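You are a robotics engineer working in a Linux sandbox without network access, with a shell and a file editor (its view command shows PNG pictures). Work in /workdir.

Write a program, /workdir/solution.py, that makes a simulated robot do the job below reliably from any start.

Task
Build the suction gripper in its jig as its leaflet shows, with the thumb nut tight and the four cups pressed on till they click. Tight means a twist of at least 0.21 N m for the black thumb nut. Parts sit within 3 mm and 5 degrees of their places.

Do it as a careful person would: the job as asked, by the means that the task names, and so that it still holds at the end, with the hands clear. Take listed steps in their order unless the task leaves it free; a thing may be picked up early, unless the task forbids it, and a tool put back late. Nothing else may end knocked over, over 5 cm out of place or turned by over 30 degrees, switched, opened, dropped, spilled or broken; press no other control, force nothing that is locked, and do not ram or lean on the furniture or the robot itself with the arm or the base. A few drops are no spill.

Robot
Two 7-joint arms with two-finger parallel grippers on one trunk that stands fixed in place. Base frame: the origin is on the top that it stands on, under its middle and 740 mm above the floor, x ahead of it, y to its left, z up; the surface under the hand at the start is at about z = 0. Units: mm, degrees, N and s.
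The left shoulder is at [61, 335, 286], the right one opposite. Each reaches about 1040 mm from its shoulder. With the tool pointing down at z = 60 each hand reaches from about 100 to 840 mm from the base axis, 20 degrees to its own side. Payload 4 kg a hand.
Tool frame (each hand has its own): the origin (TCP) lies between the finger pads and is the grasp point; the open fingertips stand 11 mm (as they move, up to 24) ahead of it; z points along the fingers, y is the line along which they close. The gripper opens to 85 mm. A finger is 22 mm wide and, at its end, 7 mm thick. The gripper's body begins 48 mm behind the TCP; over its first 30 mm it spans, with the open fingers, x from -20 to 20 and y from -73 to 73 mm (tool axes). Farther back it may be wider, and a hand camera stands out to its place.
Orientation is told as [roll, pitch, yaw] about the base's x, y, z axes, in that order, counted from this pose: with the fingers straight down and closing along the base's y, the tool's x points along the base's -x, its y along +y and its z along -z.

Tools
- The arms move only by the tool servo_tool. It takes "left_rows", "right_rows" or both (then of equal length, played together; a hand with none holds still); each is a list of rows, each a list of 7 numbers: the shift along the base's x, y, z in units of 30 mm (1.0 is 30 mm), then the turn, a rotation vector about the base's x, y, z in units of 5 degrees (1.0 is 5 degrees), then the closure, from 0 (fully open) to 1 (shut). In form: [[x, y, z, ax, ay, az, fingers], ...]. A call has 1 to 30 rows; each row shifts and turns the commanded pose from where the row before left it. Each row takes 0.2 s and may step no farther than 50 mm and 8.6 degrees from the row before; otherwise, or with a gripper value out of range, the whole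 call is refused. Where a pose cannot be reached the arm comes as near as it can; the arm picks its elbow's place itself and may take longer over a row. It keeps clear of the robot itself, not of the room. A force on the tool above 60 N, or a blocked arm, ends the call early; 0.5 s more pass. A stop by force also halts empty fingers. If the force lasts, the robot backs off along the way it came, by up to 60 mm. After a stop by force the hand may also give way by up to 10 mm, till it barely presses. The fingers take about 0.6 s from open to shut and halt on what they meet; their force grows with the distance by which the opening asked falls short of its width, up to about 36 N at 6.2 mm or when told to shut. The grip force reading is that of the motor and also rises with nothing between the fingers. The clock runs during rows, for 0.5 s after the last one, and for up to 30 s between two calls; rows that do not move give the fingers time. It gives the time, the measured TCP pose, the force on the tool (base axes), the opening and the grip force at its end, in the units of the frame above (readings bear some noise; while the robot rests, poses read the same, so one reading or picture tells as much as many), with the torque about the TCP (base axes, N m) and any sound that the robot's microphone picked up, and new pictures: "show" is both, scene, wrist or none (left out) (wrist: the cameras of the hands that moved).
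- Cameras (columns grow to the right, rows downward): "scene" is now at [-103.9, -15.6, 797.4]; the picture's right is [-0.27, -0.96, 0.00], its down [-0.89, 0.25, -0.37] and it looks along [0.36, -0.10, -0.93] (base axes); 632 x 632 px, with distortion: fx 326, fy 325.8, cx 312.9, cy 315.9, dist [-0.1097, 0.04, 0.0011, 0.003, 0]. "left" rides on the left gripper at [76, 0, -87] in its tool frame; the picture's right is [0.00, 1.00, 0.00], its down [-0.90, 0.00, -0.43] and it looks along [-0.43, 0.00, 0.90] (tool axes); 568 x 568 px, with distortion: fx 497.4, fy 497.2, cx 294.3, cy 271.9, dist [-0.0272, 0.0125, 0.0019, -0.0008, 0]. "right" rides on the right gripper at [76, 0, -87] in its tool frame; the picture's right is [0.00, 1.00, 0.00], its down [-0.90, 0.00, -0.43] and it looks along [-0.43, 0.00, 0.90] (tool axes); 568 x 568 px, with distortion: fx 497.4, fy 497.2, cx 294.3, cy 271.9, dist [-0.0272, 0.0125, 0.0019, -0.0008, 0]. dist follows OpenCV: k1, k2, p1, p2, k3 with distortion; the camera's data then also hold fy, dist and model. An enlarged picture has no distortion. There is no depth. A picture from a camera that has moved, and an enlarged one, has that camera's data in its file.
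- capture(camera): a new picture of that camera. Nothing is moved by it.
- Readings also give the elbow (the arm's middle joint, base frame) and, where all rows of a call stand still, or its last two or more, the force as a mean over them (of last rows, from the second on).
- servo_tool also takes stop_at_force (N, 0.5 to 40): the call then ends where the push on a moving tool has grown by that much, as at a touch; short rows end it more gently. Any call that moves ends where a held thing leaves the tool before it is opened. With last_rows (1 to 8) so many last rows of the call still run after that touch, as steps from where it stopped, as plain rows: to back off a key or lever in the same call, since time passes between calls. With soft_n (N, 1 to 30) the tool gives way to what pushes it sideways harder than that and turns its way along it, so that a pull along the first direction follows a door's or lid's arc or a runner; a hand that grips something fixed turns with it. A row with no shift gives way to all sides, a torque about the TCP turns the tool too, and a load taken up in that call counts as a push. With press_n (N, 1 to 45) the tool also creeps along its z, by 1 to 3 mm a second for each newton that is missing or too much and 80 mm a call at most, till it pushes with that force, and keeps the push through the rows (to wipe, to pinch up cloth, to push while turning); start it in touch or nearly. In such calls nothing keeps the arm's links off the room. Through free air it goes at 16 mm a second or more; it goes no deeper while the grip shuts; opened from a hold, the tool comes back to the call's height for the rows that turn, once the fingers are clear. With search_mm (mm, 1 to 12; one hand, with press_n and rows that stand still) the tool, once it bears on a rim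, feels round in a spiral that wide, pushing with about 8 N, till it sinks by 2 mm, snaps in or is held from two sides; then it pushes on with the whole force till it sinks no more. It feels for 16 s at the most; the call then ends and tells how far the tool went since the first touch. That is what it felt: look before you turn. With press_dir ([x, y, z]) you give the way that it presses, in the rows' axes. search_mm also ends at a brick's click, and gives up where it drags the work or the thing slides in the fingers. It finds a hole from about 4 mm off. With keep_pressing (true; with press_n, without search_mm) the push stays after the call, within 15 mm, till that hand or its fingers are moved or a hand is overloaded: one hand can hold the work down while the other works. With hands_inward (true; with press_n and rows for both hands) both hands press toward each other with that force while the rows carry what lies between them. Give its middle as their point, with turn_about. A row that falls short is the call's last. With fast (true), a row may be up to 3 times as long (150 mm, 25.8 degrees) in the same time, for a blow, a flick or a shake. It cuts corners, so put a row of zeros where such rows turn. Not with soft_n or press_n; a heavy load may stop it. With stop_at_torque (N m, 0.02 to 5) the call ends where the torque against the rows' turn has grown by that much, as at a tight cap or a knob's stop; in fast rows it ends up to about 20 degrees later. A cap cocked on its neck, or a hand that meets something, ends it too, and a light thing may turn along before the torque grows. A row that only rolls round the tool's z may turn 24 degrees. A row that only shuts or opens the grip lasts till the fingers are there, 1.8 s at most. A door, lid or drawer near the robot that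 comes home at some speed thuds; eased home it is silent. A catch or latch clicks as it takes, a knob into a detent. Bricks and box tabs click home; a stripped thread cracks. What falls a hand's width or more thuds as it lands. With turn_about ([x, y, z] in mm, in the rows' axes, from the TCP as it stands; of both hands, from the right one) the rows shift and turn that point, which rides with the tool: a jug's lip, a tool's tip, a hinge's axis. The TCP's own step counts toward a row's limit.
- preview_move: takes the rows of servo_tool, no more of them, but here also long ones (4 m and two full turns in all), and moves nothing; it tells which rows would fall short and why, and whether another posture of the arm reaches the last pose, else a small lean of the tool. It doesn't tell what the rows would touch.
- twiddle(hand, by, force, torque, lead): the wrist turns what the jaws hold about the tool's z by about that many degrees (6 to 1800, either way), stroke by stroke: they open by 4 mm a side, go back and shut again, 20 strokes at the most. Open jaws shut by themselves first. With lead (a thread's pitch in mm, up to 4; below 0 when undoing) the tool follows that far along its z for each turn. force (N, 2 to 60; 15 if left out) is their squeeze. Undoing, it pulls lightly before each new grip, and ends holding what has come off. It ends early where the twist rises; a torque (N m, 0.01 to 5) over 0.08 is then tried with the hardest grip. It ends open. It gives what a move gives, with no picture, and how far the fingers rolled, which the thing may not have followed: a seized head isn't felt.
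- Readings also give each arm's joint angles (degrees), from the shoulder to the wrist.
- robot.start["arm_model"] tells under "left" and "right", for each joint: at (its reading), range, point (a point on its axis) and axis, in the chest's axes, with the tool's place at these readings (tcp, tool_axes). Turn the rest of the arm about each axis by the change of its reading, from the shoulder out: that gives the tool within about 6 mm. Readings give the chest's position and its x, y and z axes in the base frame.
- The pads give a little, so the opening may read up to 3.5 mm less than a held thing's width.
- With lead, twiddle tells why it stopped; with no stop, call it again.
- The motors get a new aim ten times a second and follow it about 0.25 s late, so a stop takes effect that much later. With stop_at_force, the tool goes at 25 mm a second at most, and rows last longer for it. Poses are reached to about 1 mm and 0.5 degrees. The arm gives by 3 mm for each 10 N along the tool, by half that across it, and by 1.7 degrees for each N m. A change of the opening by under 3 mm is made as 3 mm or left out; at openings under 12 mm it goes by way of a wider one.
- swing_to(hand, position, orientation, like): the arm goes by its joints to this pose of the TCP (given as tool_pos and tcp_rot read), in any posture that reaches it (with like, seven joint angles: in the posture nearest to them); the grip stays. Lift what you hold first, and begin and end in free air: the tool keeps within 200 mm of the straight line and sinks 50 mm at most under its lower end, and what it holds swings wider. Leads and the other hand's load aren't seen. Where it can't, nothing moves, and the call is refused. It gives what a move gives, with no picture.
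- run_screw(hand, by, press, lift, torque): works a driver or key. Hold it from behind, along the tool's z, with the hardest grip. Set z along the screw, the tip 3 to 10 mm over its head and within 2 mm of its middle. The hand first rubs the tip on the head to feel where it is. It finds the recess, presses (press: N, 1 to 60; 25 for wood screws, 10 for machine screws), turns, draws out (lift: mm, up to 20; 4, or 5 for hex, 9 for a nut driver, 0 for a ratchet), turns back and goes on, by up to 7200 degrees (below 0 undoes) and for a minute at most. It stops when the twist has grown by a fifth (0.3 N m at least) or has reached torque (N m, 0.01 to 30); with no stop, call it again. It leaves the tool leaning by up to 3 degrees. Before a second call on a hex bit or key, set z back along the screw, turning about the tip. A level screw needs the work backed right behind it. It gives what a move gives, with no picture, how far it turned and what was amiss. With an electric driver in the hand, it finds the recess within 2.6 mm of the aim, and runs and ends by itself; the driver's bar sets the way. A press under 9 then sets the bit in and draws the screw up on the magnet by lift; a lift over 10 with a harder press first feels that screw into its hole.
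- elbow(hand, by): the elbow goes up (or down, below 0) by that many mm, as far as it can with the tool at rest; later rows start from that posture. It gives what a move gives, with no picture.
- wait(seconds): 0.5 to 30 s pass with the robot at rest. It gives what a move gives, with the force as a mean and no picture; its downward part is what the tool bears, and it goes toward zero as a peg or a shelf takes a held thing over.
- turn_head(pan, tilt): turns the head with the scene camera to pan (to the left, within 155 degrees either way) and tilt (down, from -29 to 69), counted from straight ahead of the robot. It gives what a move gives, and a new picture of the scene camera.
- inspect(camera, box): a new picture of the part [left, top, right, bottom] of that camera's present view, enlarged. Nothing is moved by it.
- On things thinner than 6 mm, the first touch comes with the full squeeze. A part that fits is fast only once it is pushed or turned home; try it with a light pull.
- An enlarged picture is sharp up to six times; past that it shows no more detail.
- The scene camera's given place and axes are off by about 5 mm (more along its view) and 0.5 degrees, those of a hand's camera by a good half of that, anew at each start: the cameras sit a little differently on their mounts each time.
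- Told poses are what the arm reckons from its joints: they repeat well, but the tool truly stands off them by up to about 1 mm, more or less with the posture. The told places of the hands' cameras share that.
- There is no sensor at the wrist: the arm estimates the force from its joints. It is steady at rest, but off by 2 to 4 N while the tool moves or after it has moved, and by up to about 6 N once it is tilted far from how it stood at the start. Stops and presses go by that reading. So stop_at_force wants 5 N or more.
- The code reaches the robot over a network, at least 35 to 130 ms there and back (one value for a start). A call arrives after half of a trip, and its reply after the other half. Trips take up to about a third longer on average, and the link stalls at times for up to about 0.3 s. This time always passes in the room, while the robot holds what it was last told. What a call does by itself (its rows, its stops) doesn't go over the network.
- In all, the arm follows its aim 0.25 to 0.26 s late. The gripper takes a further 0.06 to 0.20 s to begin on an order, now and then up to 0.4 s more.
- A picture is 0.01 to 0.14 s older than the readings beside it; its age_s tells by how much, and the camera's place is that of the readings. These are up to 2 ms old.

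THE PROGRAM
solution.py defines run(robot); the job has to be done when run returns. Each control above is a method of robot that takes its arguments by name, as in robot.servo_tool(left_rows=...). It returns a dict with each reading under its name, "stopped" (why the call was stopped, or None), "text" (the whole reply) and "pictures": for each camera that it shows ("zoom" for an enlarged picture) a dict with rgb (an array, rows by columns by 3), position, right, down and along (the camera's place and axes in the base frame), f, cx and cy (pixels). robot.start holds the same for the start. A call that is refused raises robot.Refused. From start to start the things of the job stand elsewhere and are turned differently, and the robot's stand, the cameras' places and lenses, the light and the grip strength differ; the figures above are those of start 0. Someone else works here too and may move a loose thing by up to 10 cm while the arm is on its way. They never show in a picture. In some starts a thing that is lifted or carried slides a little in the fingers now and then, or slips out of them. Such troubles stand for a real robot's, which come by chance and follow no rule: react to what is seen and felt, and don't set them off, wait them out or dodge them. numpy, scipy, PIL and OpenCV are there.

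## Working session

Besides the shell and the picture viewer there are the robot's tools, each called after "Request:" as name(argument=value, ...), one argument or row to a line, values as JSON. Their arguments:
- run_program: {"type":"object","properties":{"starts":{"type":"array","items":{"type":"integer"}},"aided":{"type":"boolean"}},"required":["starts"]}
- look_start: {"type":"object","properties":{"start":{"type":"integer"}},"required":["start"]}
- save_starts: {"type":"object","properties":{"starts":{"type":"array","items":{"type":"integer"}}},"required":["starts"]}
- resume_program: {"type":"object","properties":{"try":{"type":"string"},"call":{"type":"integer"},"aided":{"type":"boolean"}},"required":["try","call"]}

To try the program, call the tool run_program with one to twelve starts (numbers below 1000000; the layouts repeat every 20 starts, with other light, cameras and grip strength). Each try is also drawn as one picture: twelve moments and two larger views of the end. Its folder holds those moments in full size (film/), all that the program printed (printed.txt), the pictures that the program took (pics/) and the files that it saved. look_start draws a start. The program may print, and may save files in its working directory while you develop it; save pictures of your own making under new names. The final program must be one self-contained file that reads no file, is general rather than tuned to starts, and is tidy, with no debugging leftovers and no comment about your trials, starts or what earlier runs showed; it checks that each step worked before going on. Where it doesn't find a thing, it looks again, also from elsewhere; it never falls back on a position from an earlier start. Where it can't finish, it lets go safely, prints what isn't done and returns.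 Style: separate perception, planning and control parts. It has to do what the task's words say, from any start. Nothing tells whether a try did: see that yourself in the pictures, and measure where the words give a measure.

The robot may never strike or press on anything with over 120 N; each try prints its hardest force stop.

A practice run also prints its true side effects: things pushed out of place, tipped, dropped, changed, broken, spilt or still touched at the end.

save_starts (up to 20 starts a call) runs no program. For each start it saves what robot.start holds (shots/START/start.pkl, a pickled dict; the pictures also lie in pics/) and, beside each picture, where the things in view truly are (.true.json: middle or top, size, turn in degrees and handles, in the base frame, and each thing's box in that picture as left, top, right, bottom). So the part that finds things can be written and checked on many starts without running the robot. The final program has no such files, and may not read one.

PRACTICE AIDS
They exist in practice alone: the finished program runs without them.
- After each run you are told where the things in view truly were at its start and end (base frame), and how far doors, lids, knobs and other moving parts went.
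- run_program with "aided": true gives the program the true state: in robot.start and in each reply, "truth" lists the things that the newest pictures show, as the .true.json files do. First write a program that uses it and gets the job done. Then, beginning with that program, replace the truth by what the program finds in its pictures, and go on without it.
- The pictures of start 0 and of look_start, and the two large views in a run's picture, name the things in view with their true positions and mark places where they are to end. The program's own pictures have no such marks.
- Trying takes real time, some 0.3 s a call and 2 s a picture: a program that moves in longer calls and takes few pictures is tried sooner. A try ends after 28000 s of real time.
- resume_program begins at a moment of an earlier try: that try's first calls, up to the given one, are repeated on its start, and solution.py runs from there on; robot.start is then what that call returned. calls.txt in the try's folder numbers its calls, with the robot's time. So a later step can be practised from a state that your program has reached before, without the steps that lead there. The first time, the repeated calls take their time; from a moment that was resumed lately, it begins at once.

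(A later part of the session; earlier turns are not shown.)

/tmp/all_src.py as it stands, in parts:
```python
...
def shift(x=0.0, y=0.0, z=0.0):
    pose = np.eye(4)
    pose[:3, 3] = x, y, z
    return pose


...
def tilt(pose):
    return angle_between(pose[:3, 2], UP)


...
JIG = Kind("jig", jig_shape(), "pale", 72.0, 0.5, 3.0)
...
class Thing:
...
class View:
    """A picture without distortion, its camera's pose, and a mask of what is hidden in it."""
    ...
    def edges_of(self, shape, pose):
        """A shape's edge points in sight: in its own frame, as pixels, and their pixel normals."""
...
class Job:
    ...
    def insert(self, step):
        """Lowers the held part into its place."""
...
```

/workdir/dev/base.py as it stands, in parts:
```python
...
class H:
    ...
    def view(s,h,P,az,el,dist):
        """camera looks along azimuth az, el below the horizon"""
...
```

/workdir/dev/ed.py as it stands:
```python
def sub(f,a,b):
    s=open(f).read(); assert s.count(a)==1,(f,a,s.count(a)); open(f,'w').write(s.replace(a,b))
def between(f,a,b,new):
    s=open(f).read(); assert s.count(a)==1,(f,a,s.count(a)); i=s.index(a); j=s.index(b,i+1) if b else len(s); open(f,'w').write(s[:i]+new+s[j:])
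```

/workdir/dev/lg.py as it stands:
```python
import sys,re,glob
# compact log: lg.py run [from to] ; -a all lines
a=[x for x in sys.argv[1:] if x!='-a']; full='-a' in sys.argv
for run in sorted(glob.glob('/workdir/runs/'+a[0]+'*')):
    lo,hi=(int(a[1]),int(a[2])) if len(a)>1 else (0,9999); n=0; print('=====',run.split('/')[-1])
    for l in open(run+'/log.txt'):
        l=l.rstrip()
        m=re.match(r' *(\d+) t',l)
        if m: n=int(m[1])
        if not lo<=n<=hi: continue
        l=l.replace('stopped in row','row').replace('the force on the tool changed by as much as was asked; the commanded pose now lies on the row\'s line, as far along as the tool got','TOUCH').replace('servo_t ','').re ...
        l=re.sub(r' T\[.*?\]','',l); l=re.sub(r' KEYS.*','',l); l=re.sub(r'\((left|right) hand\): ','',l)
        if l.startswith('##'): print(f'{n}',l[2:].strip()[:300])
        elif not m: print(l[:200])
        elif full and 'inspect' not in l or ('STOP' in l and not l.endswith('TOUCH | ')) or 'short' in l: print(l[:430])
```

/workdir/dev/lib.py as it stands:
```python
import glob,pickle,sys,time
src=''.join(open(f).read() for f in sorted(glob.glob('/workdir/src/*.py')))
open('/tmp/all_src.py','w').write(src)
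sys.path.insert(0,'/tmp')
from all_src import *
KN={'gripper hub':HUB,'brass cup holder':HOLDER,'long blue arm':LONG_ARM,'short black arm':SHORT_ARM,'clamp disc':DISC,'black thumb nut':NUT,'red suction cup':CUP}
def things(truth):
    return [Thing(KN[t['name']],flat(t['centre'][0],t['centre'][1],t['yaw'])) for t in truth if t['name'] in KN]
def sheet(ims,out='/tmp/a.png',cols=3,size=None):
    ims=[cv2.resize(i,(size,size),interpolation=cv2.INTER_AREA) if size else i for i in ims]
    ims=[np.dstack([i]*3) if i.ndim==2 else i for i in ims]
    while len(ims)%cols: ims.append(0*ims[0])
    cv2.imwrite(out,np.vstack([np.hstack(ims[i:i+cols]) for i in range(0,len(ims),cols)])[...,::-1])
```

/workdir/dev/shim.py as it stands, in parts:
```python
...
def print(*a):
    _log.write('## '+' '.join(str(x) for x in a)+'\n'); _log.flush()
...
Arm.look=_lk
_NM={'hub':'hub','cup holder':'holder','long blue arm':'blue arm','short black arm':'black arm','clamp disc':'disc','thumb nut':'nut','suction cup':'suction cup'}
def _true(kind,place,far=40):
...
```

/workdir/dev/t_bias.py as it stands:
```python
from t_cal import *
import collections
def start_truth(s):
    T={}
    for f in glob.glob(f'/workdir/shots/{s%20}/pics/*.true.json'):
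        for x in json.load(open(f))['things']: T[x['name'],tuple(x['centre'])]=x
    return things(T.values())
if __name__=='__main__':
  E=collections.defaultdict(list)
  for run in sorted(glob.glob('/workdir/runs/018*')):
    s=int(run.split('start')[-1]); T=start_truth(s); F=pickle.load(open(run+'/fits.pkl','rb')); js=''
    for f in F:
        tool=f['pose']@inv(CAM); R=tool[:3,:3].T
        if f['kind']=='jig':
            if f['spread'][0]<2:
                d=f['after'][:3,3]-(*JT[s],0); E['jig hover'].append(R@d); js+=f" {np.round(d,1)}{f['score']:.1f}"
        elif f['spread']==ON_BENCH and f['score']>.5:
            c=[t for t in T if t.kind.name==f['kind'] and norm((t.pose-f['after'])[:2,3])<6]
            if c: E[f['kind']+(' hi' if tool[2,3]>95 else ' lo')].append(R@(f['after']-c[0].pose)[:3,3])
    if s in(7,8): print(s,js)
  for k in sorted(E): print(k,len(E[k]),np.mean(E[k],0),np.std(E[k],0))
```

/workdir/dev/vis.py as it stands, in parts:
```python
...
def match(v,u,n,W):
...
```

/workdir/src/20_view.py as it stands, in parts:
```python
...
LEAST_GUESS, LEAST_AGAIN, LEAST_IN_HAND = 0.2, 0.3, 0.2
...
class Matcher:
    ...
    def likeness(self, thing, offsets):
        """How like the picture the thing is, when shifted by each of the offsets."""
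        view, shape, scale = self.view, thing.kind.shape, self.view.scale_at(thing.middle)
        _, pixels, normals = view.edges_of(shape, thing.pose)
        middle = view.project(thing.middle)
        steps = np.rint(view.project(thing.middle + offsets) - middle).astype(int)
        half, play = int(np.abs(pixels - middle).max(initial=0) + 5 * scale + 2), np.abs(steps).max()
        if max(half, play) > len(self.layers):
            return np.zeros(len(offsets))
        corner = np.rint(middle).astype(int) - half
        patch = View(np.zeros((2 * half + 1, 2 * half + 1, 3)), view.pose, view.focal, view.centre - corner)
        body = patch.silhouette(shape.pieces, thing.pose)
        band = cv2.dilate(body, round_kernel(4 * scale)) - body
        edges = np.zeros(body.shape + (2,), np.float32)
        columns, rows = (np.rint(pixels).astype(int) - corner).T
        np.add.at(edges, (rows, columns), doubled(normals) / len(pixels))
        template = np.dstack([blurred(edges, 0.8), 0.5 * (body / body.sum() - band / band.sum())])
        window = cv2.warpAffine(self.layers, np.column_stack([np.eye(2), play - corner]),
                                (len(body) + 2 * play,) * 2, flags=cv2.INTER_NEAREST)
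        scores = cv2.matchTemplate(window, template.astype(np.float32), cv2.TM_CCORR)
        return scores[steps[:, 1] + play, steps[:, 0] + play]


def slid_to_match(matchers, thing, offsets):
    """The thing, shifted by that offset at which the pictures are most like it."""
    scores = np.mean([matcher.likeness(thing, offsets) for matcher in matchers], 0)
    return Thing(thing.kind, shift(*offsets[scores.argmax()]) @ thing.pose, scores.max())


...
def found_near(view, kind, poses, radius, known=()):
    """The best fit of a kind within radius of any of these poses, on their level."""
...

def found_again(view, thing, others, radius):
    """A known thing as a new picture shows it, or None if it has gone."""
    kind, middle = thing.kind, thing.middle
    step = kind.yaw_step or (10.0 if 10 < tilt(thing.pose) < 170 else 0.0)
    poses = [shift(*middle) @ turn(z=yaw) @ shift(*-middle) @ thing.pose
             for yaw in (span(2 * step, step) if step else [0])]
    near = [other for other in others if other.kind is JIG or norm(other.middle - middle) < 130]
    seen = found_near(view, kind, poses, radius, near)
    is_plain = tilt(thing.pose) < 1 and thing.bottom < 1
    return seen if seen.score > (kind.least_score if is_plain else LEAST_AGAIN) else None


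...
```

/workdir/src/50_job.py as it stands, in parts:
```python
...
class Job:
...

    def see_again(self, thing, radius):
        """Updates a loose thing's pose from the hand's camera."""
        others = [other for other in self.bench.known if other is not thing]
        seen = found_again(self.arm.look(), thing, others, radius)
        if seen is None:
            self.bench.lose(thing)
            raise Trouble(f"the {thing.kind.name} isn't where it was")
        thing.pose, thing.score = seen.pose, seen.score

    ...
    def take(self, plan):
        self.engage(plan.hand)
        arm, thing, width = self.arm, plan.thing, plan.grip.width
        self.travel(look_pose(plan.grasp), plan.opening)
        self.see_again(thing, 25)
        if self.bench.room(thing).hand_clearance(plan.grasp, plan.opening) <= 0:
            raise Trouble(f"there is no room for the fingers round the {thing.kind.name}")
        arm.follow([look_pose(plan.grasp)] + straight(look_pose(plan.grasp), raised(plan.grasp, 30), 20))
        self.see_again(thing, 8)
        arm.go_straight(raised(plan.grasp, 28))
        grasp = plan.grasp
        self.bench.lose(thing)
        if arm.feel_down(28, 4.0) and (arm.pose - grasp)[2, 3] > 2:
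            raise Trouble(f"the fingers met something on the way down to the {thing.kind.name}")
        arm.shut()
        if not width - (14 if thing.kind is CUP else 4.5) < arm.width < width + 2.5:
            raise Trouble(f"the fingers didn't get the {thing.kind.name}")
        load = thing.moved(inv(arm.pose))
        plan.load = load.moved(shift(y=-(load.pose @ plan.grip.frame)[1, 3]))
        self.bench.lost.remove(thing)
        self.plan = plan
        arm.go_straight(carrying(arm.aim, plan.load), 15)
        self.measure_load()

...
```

```bash
cd /workdir; python3 dev/lg.py 022 | grep -v "PLACE\|CAL\|SURVEY" | sed 's/short black //;s/long blue //;s/suction //;s/cup holder/holder/;s/thumb //' | cut -c1-170 | grep -v "^[0-9]* AGAIN.*s0.[6-9]" | head -150
```

```text
===== 022_start0
28 TAKE arm [451.0,28.0,7.0] tilt 0 right open 18.0 touch 92 pitch 30 TO [153.0,154.0] tilt 90 pitch -60
44 HELD arm s0.80 moved[-0.2,0.4,0.1] [0.0,0.0,0.5] tilt 0.3 TRUE d[1.6,0.1,-1.0] tilt 0
51 HELD arm s0.79 moved[1.8,-0.1,-0.1] [0.0,0.0,0.2] tilt 89.8 TRUE d[-0.2,-0.1,-0.3] tilt 90
 54 t109 n13 d[0.0,0.0,-22.0] r sf p[183.1,154.9,33.2] r[1.1,60.3,1.3] F[2.0,0.4,0.0] w22.1 j[-4,62,-40,90,146] e409 STOP=row 13 TOUCH |
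57 SET arm  TRUE d[1.0,0.5,0.1] tilt 90
57 TAKE arm [160.0,154.0,63.0] tilt 90 right open 18.0 touch 91 pitch 30 TO [310.0,154.0] tilt 180 pitch -60
70 HELD arm s0.83 moved[-0.5,-0.3,-0.1] [-0.0,0.0,0.3] tilt 90.2 TRUE d[2.5,0.3,-1.7] tilt 90
81 HELD arm s0.83 moved[2.2,0.6,0.0] [-0.0,0.0,0.1] tilt 179.8 TRUE d[0.7,-0.6,-1.4] tilt 180
 84 t152 n13 d[0.0,0.0,-22.0] r sf p[318.2,104.9,22.0] r[0.3,60.0,-78.9] F[1.5,1.0,-0.5] w22.1 j[3,122,70,-63,2] e490 STOP=row 12 TOUCH |
87 SET arm  TRUE d[-1.0,-1.5,-0.0] tilt 180
87 TAKE arm [310.0,154.0,7.0] tilt 180 right open 18.0 touch 92 pitch 30 TO [326.0,103.0] tilt 90 pitch -60
107 HELD arm s0.76 moved[-0.2,0.6,-0.1] [-0.0,0.0,-0.1] tilt 179.9 TRUE d[1.8,-0.7,-1.2] tilt 180
120 HELD arm s0.76 moved[2.1,-0.2,-0.1] [-0.0,-0.0,-0.0] tilt 90.3 TRUE d[-0.6,-1.2,-1.1] tilt 90
123 t207 n13 d[0.0,0.0,-22.0] r sf p[328.4,87.1,33.5] r[-0.5,60.2,-80.1] F[2.5,0.8,0.4] w22.1 j[-2,122,74,-59,2] e501 STOP=row 12 TOUCH |
126 SET arm  TRUE d[0.0,-0.5,0.1] tilt 90
126 TAKE arm [325.0,109.0,63.0] tilt 90 right open 18.0 touch 91 pitch 30 TO [310.0,154.0] tilt 0 pitch -60
146 HELD arm s0.82 moved[-0.1,0.6,-0.1] [0.0,0.0,0.0] tilt 90.0 TRUE d[2.2,-0.6,-1.1] tilt 90
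159 HELD arm s0.80 moved[1.8,0.0,0.1] [-0.0,-0.0,0.0] tilt 0.2 TRUE d[0.7,-0.9,-2.3] tilt 0
162 t263 n13 d[0.0,0.0,-22.0] r sf p[318.5,103.9,21.5] r[0.1,60.6,-80.0] F[0.9,1.5,-0.8] w22.1 j[2,122,69,-63,4] e487 STOP=row 13 TOUCH |
165 SET arm  TRUE d[0.0,-1.5,0.0] tilt 0
165 TAKE holder [257.0,25.0,23.0] tilt 0 right open 18.0 touch 6 pitch 30 TO [149.0,174.0] tilt 90 pitch -60
184 HELD holder s0.68 moved[-0.5,0.8,-0.1] [0.0,0.0,0.0] tilt 0.0 TRUE d[3.5,-0.4,-1.8] tilt 0
196 HELD holder s0.65 moved[1.9,-0.7,0.1] [-0.0,-0.0,0.1] tilt 90.2 TRUE d[1.4,-0.5,-1.7] tilt 90
199 t314 n13 d[0.0,0.0,-22.0] r sf p[165.0,145.4,21.6] r[0.0,60.0,-59.9] F[0.4,3.3,0.4] w19.8 j[-3,124,72,-59,6] e489 STOP=row 12 TOUCH |
202 SET holder  TRUE d[2.0,0.5,0.1] tilt 90
202 TAKE holder [160.0,155.0,10.0] tilt 90 left open 18.0 touch 7 pitch 40 TO [430.0,20.0] tilt 0 pitch -50
227 HELD holder s0.77 moved[0.2,-0.4,0.1] [-0.0,0.0,-0.1] tilt 90.0 TRUE d[-0.9,0.3,0.3] tilt 90
237 HELD holder s0.84 moved[-1.0,-0.1,0.0] [0.0,0.0,0.0] tilt 0.2 TRUE d[0.3,0.0,0.3] tilt 0
240 t380 n13 d[0.0,0.0,-22.0] l sf p[426.4,37.9,27.4] r[0.0,50.3,99.6] F[-2.0,-1.1,-2.7] w19.5 j[-1,128,70,-50,1] e539 STOP=row 12 TOUCH |
243 SET holder  TRUE d[0.0,-0.5,0.0] tilt 0
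243 TAKE cup [185.0,-181.0,15.0] tilt 0 left open 18.0 touch 17 pitch 30 TO [193.0,-265.0] tilt 90 pitch -60
260 HELD cup s0.58 moved[-0.0,0.0,-0.0] [-0.0,-0.0,0.0] tilt 0.2 TRUE d[-0.7,0.6,0.2] tilt 0
271 HELD cup s0.53 moved[-1.2,0.5,-0.0] [0.0,0.0,-0.0] tilt 90.1 TRUE d[1.2,0.4,0.2] tilt 90
274 t427 n13 d[0.0,0.0,-22.0] l sf p[188.7,-237.5,24.6] r[-0.3,60.2,100.2] F[-2.2,-3.2,-2.8] w21.1 j[0,129,4,-70,1] e488 STOP=row 13 TOUCH |
277 SET cup  TRUE d[8.0,-0.5,-0.8] tilt 86
277 NO PLAN cup 2
277 TAKE cup [190.0,-251.0,16.0] tilt 90 left open 18.0 touch 17 pitch -60 TO [160.0,154.0] tilt 0 pitch 30
287 HELD cup s0.65 moved[-1.8,0.2,3.2] [-0.0,-3.8,0.1] tilt 86.1 TRUE d[2.8,-0.0,-0.8] tilt 86
297 HELD cup s0.67 moved[1.0,0.0,0.1] [-0.0,-0.0,0.1] tilt 0.1 TRUE d[0.6,0.1,-1.3] tilt 1
300 t462 n13 d[0.0,0.0,-22.0] l sf p[165.2,145.8,30.7] r[-0.2,-26.2,120.2] F[0.9,1.9,3.1] w20.8 j[-1,126,1,41,-1] e612 STOP=row 12 TOUCH |
303 SET cup  TRUE d[1.0,-1.5,0.0] tilt 0
303 TAKE nut [237.0,-346.0,7.0] tilt 0 left open 18.0 touch 7 pitch -60 TO [170.0,84.0] tilt 90 pitch 30
319 HELD nut s0.86 moved[0.3,-0.2,0.0] [-0.0,-0.0,-0.0] tilt 0.0 TRUE d[1.0,0.0,1.2] tilt 0
329 HELD nut s0.76 moved[1.1,-0.0,0.1] [-0.0,-0.0,-0.0] tilt 89.7 TRUE d[-1.3,0.5,1.4] tilt 90
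332 t506 n13 d[0.0,0.0,-22.0] l sf p[186.8,69.9,29.7] r[0.0,-30.1,140.0] F[1.2,1.0,2.8] w27.5 j[0,109,-9,55,-9] e581 STOP=row 11 TOUCH |
335 SET nut  TRUE d[-2.0,-0.5,0.7] tilt 90
335 TAKE nut [175.0,79.0,13.0] tilt 90 right open 18.0 touch 3 pitch 30 TO [175.0,79.0] tilt 180 pitch -60
356 HELD nut s0.61 moved[-0.8,0.1,-0.1] [0.0,0.0,0.0] tilt 90.0 TRUE d[3.2,-0.4,-2.9] tilt 90
372 HELD nut s0.78 moved[1.6,0.3,0.1] [0.0,-0.0,0.0] tilt 179.8 TRUE d[1.9,-0.6,-2.6] tilt 178
375 t572 n13 d[0.0,0.0,-22.0] r sf p[182.1,65.3,21.3] r[0.6,60.3,-59.3] F[2.7,2.0,0.8] w28.2 j[1,130,81,-63,14] e481 STOP=row 13 TOUCH |
378 SET nut  TRUE d[0.0,-2.5,-0.0] tilt 180
378 TAKE nut [175.0,79.0,7.0] tilt 180 right open 18.0 touch 3 pitch -60 TO [206.0,56.0] tilt 90 pitch 30
388 HELD nut s0.70 moved[0.2,0.1,0.0] [0.0,-0.0,0.0] tilt 180.0 TRUE d[0.1,-0.3,-0.3] tilt 180
400 HELD nut s0.66 moved[-1.8,0.2,-0.1] [0.0,-0.0,0.0] tilt 90.1 TRUE d[0.9,-1.0,-0.6] tilt 90
403 t610 n13 d[0.0,0.0,-22.0] r sf p[208.1,67.3,27.8] r[-0.2,-30.5,-99.8] F[-0.3,0.4,1.6] w28.2 j[-2,77,5,76,5] e514 STOP=row 11 TOUCH |
406 SET nut  TRUE d[4.0,0.5,0.7] tilt 90
406 TAKE nut [205.0,49.0,13.0] tilt 90 left open 18.0 touch 7 pitch 30 TO [205.0,-356.0] tilt 0 pitch -60
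425 HELD nut s0.75 moved[0.4,-0.3,0.0] [-0.0,-0.0,-0.1] tilt 89.9 TRUE d[-0.1,0.4,-0.5] tilt 90
435 HELD nut s0.86 moved[-1.3,0.0,-0.1] [0.0,0.0,0.0] tilt 0.2 TRUE d[1.4,0.5,-0.3] tilt 1
438 t665 n13 d[0.0,0.0,-22.0] l sf p[202.2,-341.7,24.0] r[-0.2,60.1,100.1] F[-0.6,-2.2,-1.6] w27.2 j[-1,110,3,-51,1] e489 STOP=row 13 TOUCH |
441 SET nut  TRUE d[0.0,-1.5,0.0] tilt 0
441 TAKE arm [395.0,145.0,7.0] tilt 0 left open 18.0 touch 92 pitch 30 TO [191.0,-257.0] tilt 90 pitch -60
453 AGAIN arm GONE TRUE d[-24.5,31.5,0.0] tilt 0
453 TROUBLE the arm isn't where it was
472 GUESS arm at [349.0,200.0,7.0] [(349,201,0,1.22),(349,201,180,1.2),(349,201,0,1.02),(349,201,180,0.99)] TRUE ([349.0,201.0,7.0],0) cpu19
482 LOCATED arm s0.88 [348.5,200.5,6.8] tilt 1 bottom -0.4 TRUE d[0.5,0.5,0.2] tilt 0 cpu8
482 TAKE arm [349.0,201.0,7.0] tilt 0 right open 18.0 touch 92 pitch 30 TO [435.0,159.0] tilt 90 pitch -60
499 AGAIN arm GONE TRUE d[-1.7,1.2,0.0] tilt 0
499 TROUBLE the arm isn't where it was
514 GUESS arm at [349.0,200.0,7.0] [(350,200,180,1.22),(350,200,0,1.22),(350,200,0,1.06),(350,200,180,1.05)] TRUE ([349.0,201.0,7.0],0) cpu17
520 LOCATED arm s0.86 [349.6,200.2,7.0] tilt 0 bottom -0.3 TRUE d[-0.6,0.8,-0.0] tilt 0 cpu8
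520 TAKE arm [350.0,200.0,7.0] tilt 0 right open 18.0 touch 92 pitch 30 TO [435.0,159.0] tilt 90 pitch -60
526 AGAIN arm GONE TRUE d[-1.5,1.2,0.0] tilt 0
526 TROUBLE the arm isn't where it was
541 GUESS arm at [349.0,200.0,7.0] [(350,200,180,1.22),(349,200,0,1.22),(350,200,0,1.07),(350,200,180,1.06)] TRUE ([349.0,201.0,7.0],0) cpu17
547 LOCATED arm s0.85 [349.4,200.1,7.1] tilt 0 bottom -0.2 TRUE d[-0.4,0.9,-0.1] tilt 0 cpu8
547 TAKE arm [349.0,200.0,7.0] tilt 0 right open 18.0 touch 92 pitch 30 TO [435.0,159.0] tilt 90 pitch -60
553 AGAIN arm GONE TRUE d[-1.6,1.2,0.0] tilt 0
553 TROUBLE the arm isn't where it was
568 GUESS arm at [349.0,200.0,7.0] [(350,200,180,1.22),(349,200,0,1.22),(350,200,180,1.06),(349,200,0,1.06)] TRUE ([349.0,201.0,7.0],0) cpu15
574 LOCATED arm s0.85 [349.5,200.2,7.4] tilt 0 bottom 0.2 TRUE d[-0.5,0.8,-0.4] tilt 0 cpu8
574 TAKE arm [350.0,200.0,7.0] tilt 0 right open 18.0 touch 92 pitch 30 TO [435.0,159.0] tilt 90 pitch -60
580 AGAIN arm GONE TRUE d[-1.7,1.0,0.0] tilt 0
580 TROUBLE the arm isn't where it was
595 GUESS arm at [349.0,200.0,7.0] [(349,200,0,1.22),(350,200,180,1.22),(350,200,180,1.07),(349,200,0,1.06)] TRUE ([349.0,201.0,7.0],0) cpu14
601 LOCATED arm s0.85 [349.3,200.1,7.5] tilt 0 bottom 0.2 TRUE d[-0.3,0.9,-0.5] tilt 0 cpu7
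601 TAKE arm [349.0,200.0,7.0] tilt 0 right open 18.0 touch 92 pitch 30 TO [435.0,159.0] tilt 90 pitch -60
607 AGAIN arm GONE TRUE d[-1.5,1.1,0.0] tilt 0
607 TROUBLE the arm isn't where it was
622 GUESS arm at [349.0,200.0,7.0] [(350,200,0,1.22),(350,200,180,1.22),(350,200,0,1.07),(351,200,180,1.05)] TRUE ([349.0,201.0,7.0],0) cpu16
628 LOCATED arm s0.86 [349.6,200.1,6.8] tilt 0 bottom -0.5 TRUE d[-0.6,0.9,0.2] tilt 0 cpu8
628 TAKE arm [350.0,200.0,7.0] tilt 0 right open 18.0 touch 92 pitch 30 TO [435.0,159.0] tilt 90 pitch -60
634 AGAIN arm GONE TRUE d[-1.6,1.2,0.0] tilt 0
634 TROUBLE the arm isn't where it was
649 GUESS arm at [349.0,200.0,7.0] [(350,200,180,1.23),(350,200,0,1.22),(350,200,0,1.07),(350,200,180,1.06)] TRUE ([349.0,201.0,7.0],0) cpu17
655 LOCATED arm s0.85 [349.5,200.1,7.2] tilt 0 bottom -0.2 TRUE d[-0.5,0.9,-0.2] tilt 0 cpu9
655 TAKE arm [350.0,200.0,7.0] tilt 0 right open 18.0 touch 92 pitch 30 TO [435.0,159.0] tilt 90 pitch -60
661 AGAIN arm GONE TRUE d[-1.8,1.3,0.0] tilt 0
661 TROUBLE the arm isn't where it was
676 GUESS arm at [349.0,200.0,7.0] [(350,200,180,1.22),(350,200,0,1.22),(350,200,0,1.07),(350,200,180,1.06)] TRUE ([349.0,201.0,7.0],0) cpu17
682 LOCATED arm s0.86 [349.6,200.2,6.8] tilt 0 bottom -0.6 TRUE d[-0.6,0.8,0.2] tilt 0 cpu9
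682 TAKE arm [350.0,200.0,7.0] tilt 0 right open 18.0 touch 92 pitch 30 TO [435.0,159.0] tilt 90 pitch -60
688 AGAIN arm GONE TRUE d[-1.6,1.2,0.0] tilt 0
688 TROUBLE the arm isn't where it was
703 GUESS arm at [349.0,200.0,7.0] [(350,200,180,1.23),(350,200,0,1.22),(350,200,0,1.07),(350,200,180,1.06)] TRUE ([349.0,201.0,7.0],0) cpu17
709 LOCATED arm s0.85 [349.5,200.3,7.1] tilt 0 bottom -0.2 TRUE d[-0.5,0.7,-0.1] tilt 0 cpu9
709 TAKE hub [467.0,-164.0,30.0] tilt 0 right open 18.0 touch 204 pitch 30 TO [160.0,106.0] tilt 90 pitch -60
724 HELD hub s0.58 moved[-0.5,-0.3,0.1] [0.0,0.0,0.1] tilt 0.0 TRUE d[0.9,1.1,0.3] tilt 0
734 HELD hub s0.58 moved[1.7,0.5,0.2] [0.0,-0.0,0.2] tilt 90.0 TRUE d[-1.1,-0.7,-0.1] tilt 90
737 t1406 n13 d[0.0,0.0,-22.0] r sf p[174.1,79.1,34.3] r[0.4,60.3,-59.5] F[2.3,1.0,-1.2] w41.9 j[1,131,79,-62,12] e496 STOP=row 11 TOUCH |
740 SET hub  TRUE d[-1.0,-0.5,0.2] tilt 90
740 TAKE hub [175.0,79.0,28.0] tilt 90 left open 18.0 touch 263 pitch 30 TO [190.0,-251.0] tilt 0 pitch -60
760 AGAIN hub s0.59 moved[0.6,-0.6,0.0] TRUE d[-0.9,0.6,0.2] tilt 90
765 HELD hub s0.77 moved[0.2,-0.1,0.1] [0.0,-0.0,0.0] tilt 90.0 TRUE d[-0.5,0.5,-0.3] tilt 90
776 HELD hub s0.83 moved[-1.6,-0.3,-0.2] [-0.0,-0.0,-0.1] tilt 0.2 TRUE d[1.1,0.3,0.6] tilt 0
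779 t1473 n13 d[0.0,0.0,-22.0] l sf p[187.6,-240.1,25.8] r[-1.3,60.2,98.5] F[-1.2,-1.9,-2.1] w41.9 j[-1,128,4,-70,3] e490 STOP=row 12 TOUCH |
782 SET hub  TRUE d[-1.0,-1.5,0.5] tilt 0
794 cpu 312
```

```bash
cd /workdir && ls runs/022_start0/pics | head -3; cat > dev/rec.py <<'E'
from t_bias import *
K={k.name:k for k in list(KN.values())+[JIG]}
def th(x): return x and Thing(K[x[0]],x[1],x[2])
def load(run):
    run=glob.glob('/workdir/runs/'+run+'*')[0]; recs=pickle.load(open(run+'/fits.pkl','rb'))
    for r in recs: r['run']=run
    return recs
def views(r):
    out=[]
    for v in r['views']:
        f=glob.glob(f"{r['run']}/pics/{v['n']:03d}_*.png")[0]; rgb=cv2.imread(f)[...,::-1].copy()
        w=View(rgb,v['pose'],v['f'],v['c']); w.hidden=np.unpackbits(v['hidden'])[:rgb.shape[0]*rgb.shape[1]].reshape(rgb.shape[:2])>0; out.append(w)
    return out
def draw(view,things,cols=((255,0,0),(0,255,0),(255,255,0),(0,255,255))):
    im=view.rgb.copy(); im[view.hidden]=im[view.hidden]*.7
    for t,c in zip(things,cols):
        if t is None: continue
        for p in view.edges_of(t.kind.shape,t.pose)[1]: cv2.circle(im,tuple(np.rint(p).clip(-999,9999).astype(int).tolist()),1,c,-1)
    return im
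if __name__=='__main__':
    recs=load(sys.argv[1]); ims=[]
    for r in recs:
        if str(r['n']) in sys.argv[2:]:
            ims+=[draw(v,[th(r.get('thing')),th(r.get('out'))]) for v in views(r)]
    sheet(ims,cols=min(3,len(ims)),size=500)
E
cd dev; python3 rec.py 022 453 499; python3 lg.py 022 496 502 -a | cut -c1-200
```

```text
000_left.json
000_left.png
000_right.json
===== 022_start0
496 t792 swing_t r {'like': [0,50,25,87,53]} p[369.6,175.3,118.7] r[0.2,-30.1,-51.3] F[-0.8,-1.0,1.0] w40.6 j[0,50,26,87,52] e495
497 AGAIN long blue arm s0.91 moved[2.1,-0.7,0.0] TRUE d[-1.7,1.2,0.0] tilt 0
498 t795 n7 d[1.7,-1.2,-59.9] r  p[371.3,174.1,58.9] r[-0.2,-29.7,-51.0] F[-0.6,0.2,1.1] w40.6 j[-1,52,26,81,50] e468
499 AGAIN long blue arm GONE TRUE d[-1.7,1.2,0.0] tilt 0
499 TROUBLE the long blue arm isn't where it was
500 t797 n7 d[0.0,0.0,61.1] r  p[370.9,174.2,120.2] r[-0.2,-29.7,-51.0] F[-1.6,0.9,0.4] w40.6 j[-1,50,26,87,53] e496
501 t798 n1 d[0.0,0.0,0.0] r  p[370.9,174.1,119.9] r[-0.2,-29.7,-51.0] F[-1.6,0.8,0.4] w40.6 j[-1,50,26,87,53] e496
502 t799 swing_t r {'like': [-1,66,21,80,53]} p[362.0,119.9,151.8] r[-1.6,-23.8,-53.5] F[-1.3,0.6,0.5] w40.6 j[-4,65,22,81,52] e563Traceback (most recent call last):
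  File "/workdir/dev/rec.py", line 24, in <module>
    ims+=[draw(v,[th(r.get('thing')),th(r.get('out'))]) for v in views(r)]
                                                                 ~~~~~^^^
  File "/workdir/dev/rec.py", line 11, in views
    f=glob.glob(f"{r['run']}/pics/{v['n']:03d}_*.png")[0]; rgb=cv2.imread(f)[...,::-1].copy()
      ~~~~~~~~~~~~~~~~~~~~~~~~~~~~~~~~~~~~~~~~~~~~~~~~^^^
IndexError: list index out of range
```

View /tmp/a.png

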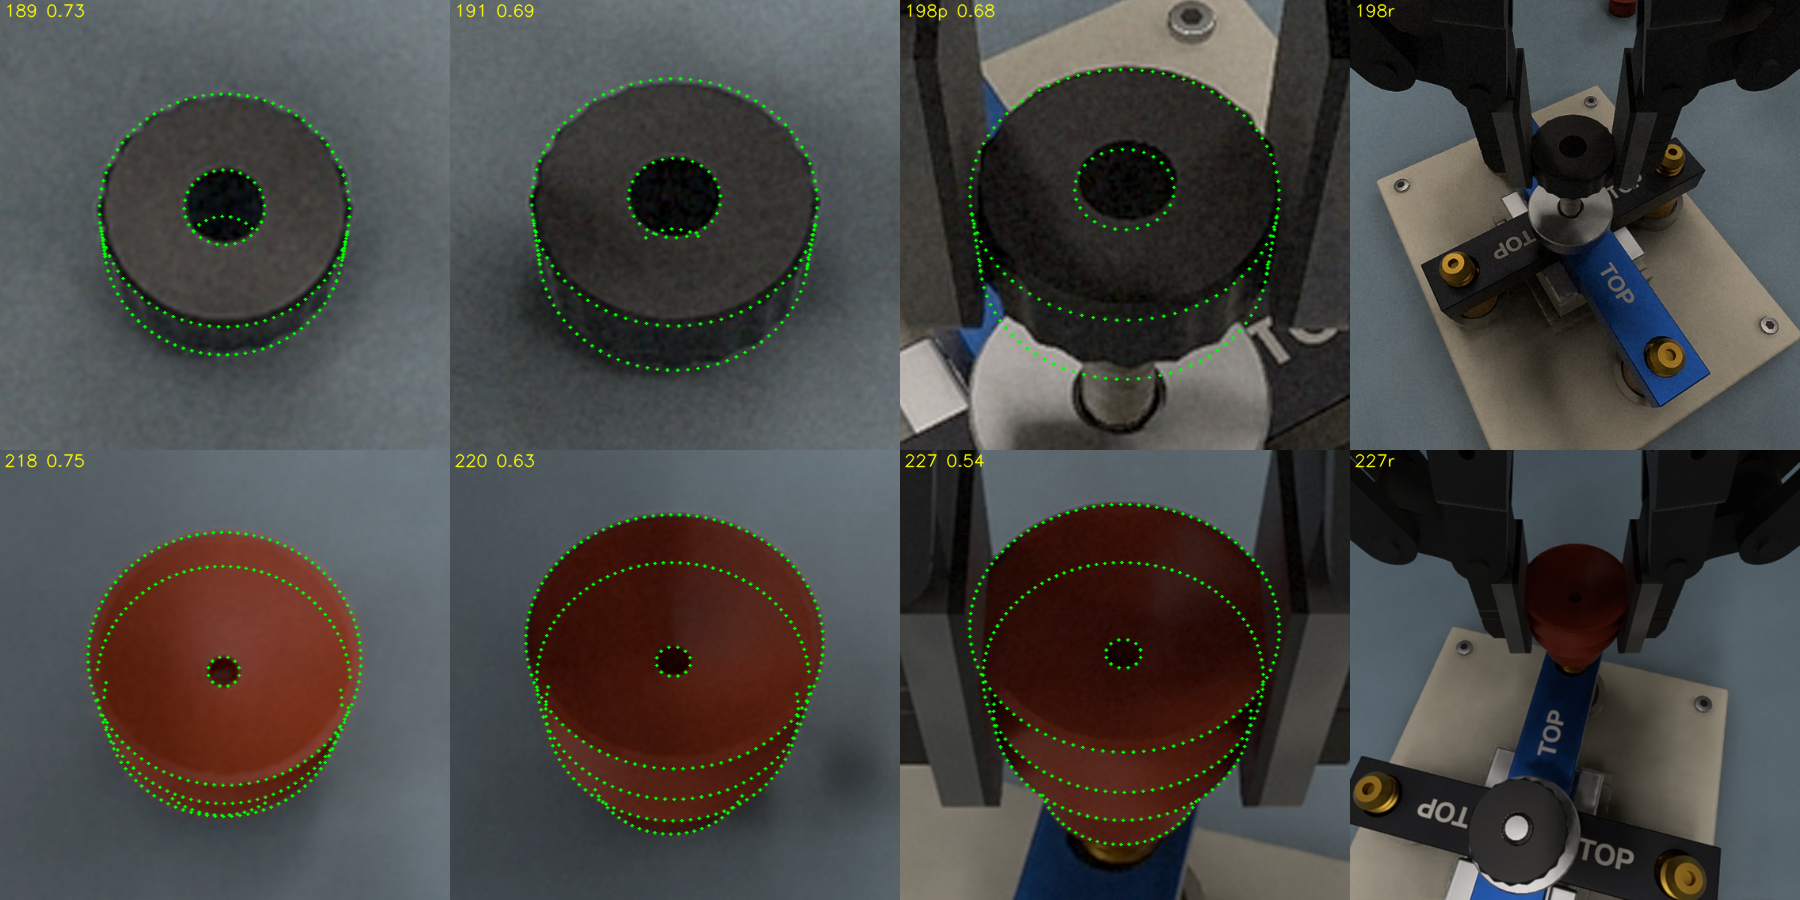

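```bash
cd /workdir && ls runs/022_start0/pics | grep png | sed -n '1,12p;$p' | tr '\n' ' '; grep -n "pics" dev/fits.py | head -5; head -12 runs/022_start0/calls.txt | cut -c1-100; grep -c inspect runs/022_start0/calls.txt
```

```text
000_left.png 000_right.png 000_scene.png 007_scene.png 008_zoom.png 009_zoom.png 013_zoom.png 015_zoom.png 018_zoom.png 020_zoom.png 028_zoom.png 031_zoom.png 842_zoom.png 7:    return dict(zip(N,sorted(glob.glob(run+'/pics/*_zoom.png'),key=lambda f:int(f.split('/')[-1].split('_')[0]))))
1 1.2 s servo_tool
2 4.9 s servo_tool
3 8.4 s servo_tool
4 14.4 s swing_to
5 15.6 s turn_head
6 15.7 s inspect
7 15.7 s inspect
8 22.8 s servo_tool
9 23.9 s servo_tool
10 23.9 s inspect
11 27.1 s servo_tool
12 27.1 s inspect
143
```

```bash
cd /workdir && sed -n 1,8p dev/fits.py | cut -c1-200; python3 - <<'E'
import sys; sys.path.insert(0,'dev')
from ed import *
sub('dev/rec.py','''f=glob.glob(f"{r['run']}/pics/{v['n']:03d}_*.png")[0];''','''f=pics(r['run'])[v['n']];''')
sub('dev/rec.py','def views(r):','''import re,functools
@functools.cache
def pics(run):
    N=[int(l.split()[0]) for l in open(run+'/log.txt') if re.match(r' *\\d+ t\\d+ inspect',l)]
    return dict(zip(N,sorted(glob.glob(run+'/pics/*_zoom.png'),key=lambda f:int(f.split('/')[-1].split('_')[0]))))
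def views(r):''')
E
cd dev; python3 rec.py 022 497 499
```

```text
from lib import *
from PIL import Image
import os
K={k.name:k for k in list(KN.values())+[JIG]}
def picmap(run):
    N=[int(l.split()[0]) for l in open(run+'/log.txt') if ' inspect ' in l and not l.startswith('#')]
    return dict(zip(N,sorted(glob.glob(run+'/pics/*_zoom.png'),key=lambda f:int(f.split('/')[-1].split('_')[0]))))
def load(run,only=None):
```

View /tmp/a.png

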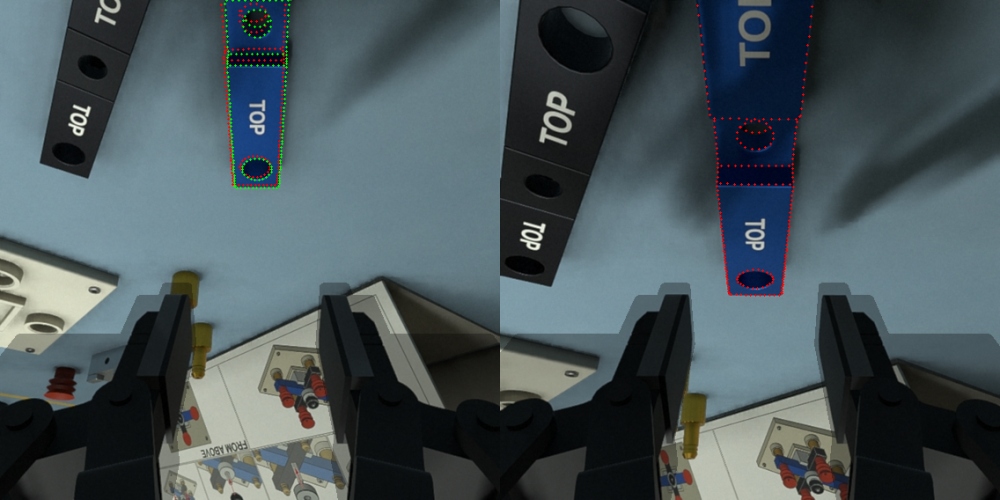

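```bash
cd /workdir && python3 - <<'E'
import sys; sys.path.insert(0,'dev')
from ed import *
V='src/20_view.py'
sub(V,'''        half, play = int(np.abs(pixels - middle).max(initial=0) + 5 * scale + 2), np.abs(steps).max()
        if max(half, play) > len(self.layers):
            return np.zeros(len(offsets))
''','''        play, near = np.abs(steps).max(), np.abs(pixels - middle).max(1) < len(self.layers)
        if max(play, np.abs(middle).max() / 2) > len(self.layers) or not near.any():
            return np.zeros(len(offsets))
        pixels, normals = pixels[near], normals[near]
        half = int(np.abs(pixels - middle).max() + 5 * scale + 2)
''')
sub(V,'''    return Thing(thing.kind, shift(*offsets[scores.argmax()]) @ thing.pose, scores.max())''','''    best = np.argmax(scores - 1e-6 * norm(offsets, axis=1))
    return Thing(thing.kind, shift(*offsets[best]) @ thing.pose, scores[best])''')
E
cat > dev/t_again.py <<'E'
from rec import *
for r in load(sys.argv[1]):
    if r['tag']=='again':
        t=found_again(views(r)[0],th(r['thing']),[th(k) for k in r['known']],r['radius']); o=th(r['out'])
        if (t is None)!=(o is None) or (t and norm(t.middle-o.middle)>.5) or t is None: print(r['n'],r['thing'][0],o and round(o.score,2),t and (round(t.score,2),(t.middle-r['truth']['centre']).round(1)))
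E
cd dev; python3 t_again.py 022
```

```text
453 long blue arm None (np.float64(0.59), array([ 20.3, -25.4,   0. ]))
499 long blue arm None (np.float64(0.86), array([ 1.9, -1.6,  0. ]))
526 long blue arm None (np.float64(0.85), array([ 1.8, -1.1, -0. ]))
553 long blue arm None (np.float64(0.86), array([ 1.8, -1.3, -0. ]))
580 long blue arm None (np.float64(0.85), array([ 1.8, -1.4,  0. ]))
607 long blue arm None (np.float64(0.86), array([ 1.9, -1.3,  0. ]))
634 long blue arm None (np.float64(0.87), array([ 1.8, -1.3,  0. ]))
661 long blue arm None (np.float64(0.86), array([ 1.8, -1.5,  0. ]))
688 long blue arm None (np.float64(0.85), array([ 1.9, -1.3,  0. ]))
```

```bash
cd /workdir && cat > dev/scores.py <<'E'
import re,glob,sys,collections,numpy as np
S=collections.defaultdict(list)
for f in glob.glob('/workdir/runs/*/log.txt'):
    if f.split('/')[3][:3]<sys.argv[1]: continue
    for l in open(f):
        m=re.match(r'## (AGAIN|HELD|LOCATED|PLACE) ([a-z ]+?) (?:\d )?s(\d\.\d+)',l)
        if m: S[m[1],m[2]].append(float(m[3]))
for k in sorted(S): print(*k,len(S[k]),np.sort(S[k])[:5].tolist(),np.median(S[k]).round(2))
E
python3 dev/scores.py 017
```

```text
AGAIN clamp disc 2 [0.8, 0.84] 0.82
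AGAIN cup holder 30 [0.64, 0.66, 0.7, 0.73, 0.73] 0.78
AGAIN hub 14 [0.55, 0.59, 0.61, 0.61, 0.63] 0.71
AGAIN long blue arm 13 [0.63, 0.82, 0.84, 0.91, 0.91] 0.91
AGAIN short black arm 19 [0.66, 0.69, 0.72, 0.72, 0.73] 0.84
AGAIN suction cup 12 [0.79, 0.81, 0.81, 0.83, 0.84] 0.84
AGAIN thumb nut 10 [0.67, 0.67, 0.68, 0.7, 0.74] 0.74
HELD clamp disc 12 [0.59, 0.6, 0.62, 0.62, 0.64] 0.66
HELD cup holder 79 [0.65, 0.68, 0.68, 0.69, 0.69] 0.75
HELD hub 27 [0.58, 0.58, 0.64, 0.66, 0.69] 0.72
HELD long blue arm 16 [0.71, 0.72, 0.73, 0.73, 0.73] 0.78
HELD short black arm 26 [0.76, 0.76, 0.76, 0.77, 0.77] 0.82
HELD suction cup 64 [0.4, 0.42, 0.43, 0.44, 0.44] 0.52
HELD thumb nut 28 [0.52, 0.61, 0.66, 0.67, 0.68] 0.73
LOCATED cup holder 3 [0.67, 0.67, 0.67] 0.67
LOCATED hub 1 [0.62] 0.62
LOCATED long blue arm 9 [0.85, 0.85, 0.85, 0.85, 0.85] 0.85
LOCATED short black arm 4 [0.8, 0.87, 0.87, 0.88] 0.87
PLACE clamp disc 1 [0.91] 0.91
PLACE cup holder 74 [0.39, 0.43, 0.67, 0.71, 0.72] 0.77
PLACE hub 26 [0.47, 0.48, 0.66, 0.67, 0.68] 0.76
PLACE long blue arm 15 [0.59, 0.59, 0.65, 0.78, 0.85] 0.87
PLACE short black arm 1 [0.87] 0.87
```

```bash
cd /workdir && python3 - <<'E'
import sys; sys.path.insert(0,'dev')
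from ed import *
V,J='src/20_view.py','src/50_job.py'
sub(V,'''def found_again(view, thing, others, radius):
    """A known thing as a new picture shows it, or None if it has gone."""''','''def found_again(view, thing, others, play):
    """A known thing as a new picture shows it, or None if it isn't within play of its place."""''')
sub(V,'''    seen = found_near(view, kind, poses, radius, near)
    is_plain = tilt(thing.pose) < 1 and thing.bottom < 1
    return seen if seen.score > (kind.least_score if is_plain else LEAST_AGAIN) else None''','''    seen = found_near(view, kind, poses, 2 * play, near)
    least_score = kind.least_score if tilt(thing.pose) < 1 and thing.bottom < 1 else LEAST_AGAIN
    return seen if seen.score > least_score and norm(seen.middle - middle) < play else None''')
sub(J,'''    def see_again(self, thing, radius):''','''    def see_again(self, thing, play):''')
sub(J,'thing, others, radius)','thing, others, play)')
sub(J,'self.see_again(thing, 25)','self.see_again(thing, 16)')
sub(J,'self.see_again(thing, 8)','self.see_again(thing, 6)')
E
sed -i "s/r\['radius'\])/{25:16,8:6}.get(r['radius'],r['radius']))/" dev/t_again.py; cd dev; python3 t_again.py 022 | head -3; python3 t_again.py 021_start3; cd ..; ./build.sh dev/xdrop.py
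```

```text
451 long blue arm 0.63 None
453 long blue arm None None
499 long blue arm None (np.float64(0.86), array([ 1.9, -1.6,  0. ]))
2180 solution.py
```

Request:
run_program(
  starts=[12,13,19],
  aided=true,
)

```text
start 12: the program ran to its end; ended at 1847 s after 868 calls; force stops 0; side effects: none; picture: runs/023_start12/film.png
truly, at the start (base frame, mm): gripper hub middle [141.0, -87.0, 31.0], turned -144.0 degrees; brass cup holder middle [165.0, -186.0, 23.0], turned 156.0 degrees; brass cup holder middle [404.0, -414.0, 23.0], turned -156.0 degrees; brass cup holder middle [365.0, 80.0, 23.0], turned -155.0 degrees; brass cup holder middle [209.0, -158.0, 23.0], turned -146.0 degrees; long blue arm middle [404.0, 17.0, 7.0], turned 3.0 degrees; short black arm middle [107.0, 72.0, 7.0], turned 70.0 degrees; clamp disc middle [458.0, -212.0, 5.0], turned 5.0 degrees; black thumb nut middle [293.0, -270.0, 7.0], turned -66.0 degrees; red suction cup middle [473.0, 150.0, 15.0], turned -45.0 degrees; red suction cup middle [219.0, -63.0, 15.0], turned -127.0 degrees; red suction cup middle [339.0, -394.0, 15.0], turned 136.0 degrees; red suction cup middle [529.0, -270.0, 15.0], turned -69.0 degrees; gripper leaflet middle [622.0, 2.0, 133.0], turned -90.0 degrees; black top cover middle [405.0, -470.0, 9.0], turned 180.0 degrees; green light insert middle [305.0, -490.0, 16.0], turned 180.0 degrees
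truly, at the end (base frame, mm): gripper hub middle [320.0, -100.0, 41.0], turned -90.0 degrees; brass cup holder middle [370.0, -100.0, 33.0], turned -69.0 degrees; brass cup holder middle [320.0, -167.0, 33.0], turned -164.0 degrees; brass cup holder middle [320.0, -34.0, 33.0], turned -116.0 degrees; long blue arm middle [320.0, -100.0, 39.0], turned 90.0 degrees; short black arm middle [320.0, -101.0, 39.0], turned 0.0 degrees; clamp disc middle [320.0, -101.0, 50.0], turned -97.0 degrees; black thumb nut middle [320.0, -100.0, 62.0], turned -79.0 degrees; red suction cup middle [320.0, -167.0, 62.0], turned -6.0 degrees; red suction cup middle [320.0, -34.0, 62.0], turned 158.0 degrees; red suction cup middle [270.0, -100.0, 62.0], turned 168.0 degrees; red suction cup middle [370.0, -100.0, 62.0], turned -81.0 degrees; orange lens middle [395.0, -570.0, 26.0], turned 180.0 degrees; black terminal base middle [285.0, -580.0, 21.0], turned 180.0 degrees; green light insert middle [305.0, -490.0, 16.0], turned 180.0 degrees; red light insert middle [445.0, -660.0, 16.0], turned 180.0 degrees

start 13: the program ran to its end; ended at 2063 s after 970 calls; force stops 0; side effects: none; picture: runs/023_start13/film.png
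truly, at the start (base frame, mm): gripper hub middle [273.0, 173.0, 31.0], turned 62.0 degrees; brass cup holder middle [365.0, -231.0, 23.0], turned -153.0 degrees; brass cup holder middle [195.0, -260.0, 23.0], turned 14.0 degrees; brass cup holder middle [484.0, -172.0, 23.0], turned 89.0 degrees; brass cup holder middle [308.0, -268.0, 23.0], turned -82.0 degrees; long blue arm middle [404.0, 255.0, 7.0], turned 120.0 degrees; short black arm middle [393.0, 124.0, 7.0], turned 160.0 degrees; clamp disc middle [266.0, 286.0, 5.0], turned 33.0 degrees; black thumb nut middle [170.0, -37.0, 7.0], turned -75.0 degrees; red suction cup middle [396.0, -132.0, 15.0], turned -150.0 degrees; red suction cup middle [166.0, 42.0, 15.0], turned 107.0 degrees; red suction cup middle [330.0, -150.0, 15.0], turned -157.0 degrees; red suction cup middle [147.0, -124.0, 15.0], turned 43.0 degrees; black top cover middle [405.0, -370.0, 9.0], turned 180.0 degrees; gripper leaflet middle [634.0, 0.0, 133.0], turned -90.0 degrees; green light insert middle [305.0, -390.0, 16.0], turned 180.0 degrees
truly, at the end (base frame, mm): gripper hub middle [320.0, 0.0, 41.0], turned 90.0 degrees; brass cup holder middle [320.0, -66.0, 33.0], turned -153.0 degrees; brass cup holder middle [320.0, 66.0, 33.0], turned 35.0 degrees; brass cup holder middle [370.0, 0.0, 33.0], turned -127.0 degrees; long blue arm middle [320.0, 0.0, 39.0], turned 91.0 degrees; short black arm middle [320.0, 0.0, 39.0], turned 1.0 degrees; clamp disc middle [321.0, 1.0, 50.0], turned 3.0 degrees; black thumb nut middle [320.0, 0.0, 62.0], turned -122.0 degrees; red suction cup middle [370.0, 0.0, 62.0], turned -104.0 degrees; red suction cup middle [320.0, -66.0, 62.0], turned 107.0 degrees; red suction cup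 middle [320.0, 66.0, 62.0], turned -171.0 degrees; red suction cup middle [270.0, 0.0, 62.0], turned -162.0 degrees; orange lens middle [395.0, -470.0, 26.0], turned 180.0 degrees; black terminal base middle [285.0, -480.0, 21.0], turned 180.0 degrees; red light insert middle [445.0, -560.0, 16.0], turned 180.0 degrees; green light insert middle [305.0, -390.0, 16.0], turned 180.0 degrees

start 19: the program ran to its end; ended at 1922 s after 968 calls; force stops 0; side effects: none; picture: runs/023_start19/film.png
truly, at the start (base frame, mm): gripper hub middle [305.0, 309.0, 31.0], turned 130.0 degrees; brass cup holder middle [291.0, 10.0, 23.0], turned -25.0 degrees; brass cup holder middle [199.0, -28.0, 23.0], turned 170.0 degrees; brass cup holder middle [201.0, -156.0, 23.0], turned 143.0 degrees; brass cup holder middle [185.0, 81.0, 23.0], turned 59.0 degrees; long blue arm middle [340.0, 413.0, 7.0], turned -3.0 degrees; short black arm middle [457.0, 370.0, 7.0], turned 99.0 degrees; black thumb nut middle [462.0, 108.0, 7.0], turned -146.0 degrees; red suction cup middle [473.0, 202.0, 15.0], turned 168.0 degrees; red suction cup middle [390.0, 1.0, 15.0], turned -161.0 degrees; red suction cup middle [242.0, -85.0, 15.0], turned 132.0 degrees; red suction cup middle [422.0, -134.0, 15.0], turned 109.0 degrees; black top cover middle [405.0, -220.0, 9.0], turned 180.0 degrees; green light insert middle [305.0, -240.0, 16.0], turned 180.0 degrees; gripper leaflet middle [634.0, 150.0, 133.0], turned -90.0 degrees; orange lens middle [395.0, -320.0, 26.0], turned 180.0 degrees
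truly, at the end (base frame, mm): gripper hub middle [320.0, 150.0, 41.0], turned 90.0 degrees; brass cup holder middle [320.0, 84.0, 33.0], turned -18.0 degrees; brass cup holder middle [320.0, 216.0, 33.0], turned 175.0 degrees; brass cup holder middle [370.0, 150.0, 33.0], turned -157.0 degrees; long blue arm middle [320.0, 150.0, 39.0], turned -90.0 degrees; short black arm middle [320.0, 150.0, 39.0], turned 180.0 degrees; clamp disc middle [320.0, 150.0, 50.0], turned -152.0 degrees; black thumb nut middle [320.0, 150.0, 62.0], turned -166.0 degrees; red suction cup middle [270.0, 150.0, 62.0], turned -137.0 degrees; red suction cup middle [370.0, 150.0, 62.0], turned -165.0 degrees; red suction cup middle [320.0, 216.0, 62.0], turned 147.0 degrees; red suction cup middle [320.0, 84.0, 62.0], turned 168.0 degrees; red light insert middle [445.0, -410.0, 16.0], turned 180.0 degrees; stack light leaflet middle [634.0, -470.0, 133.0], turned -90.0 degrees; orange lens middle [395.0, -320.0, 26.0], turned 180.0 degrees; black terminal base middle [285.0, -330.0, 21.0], turned 180.0 degrees
```

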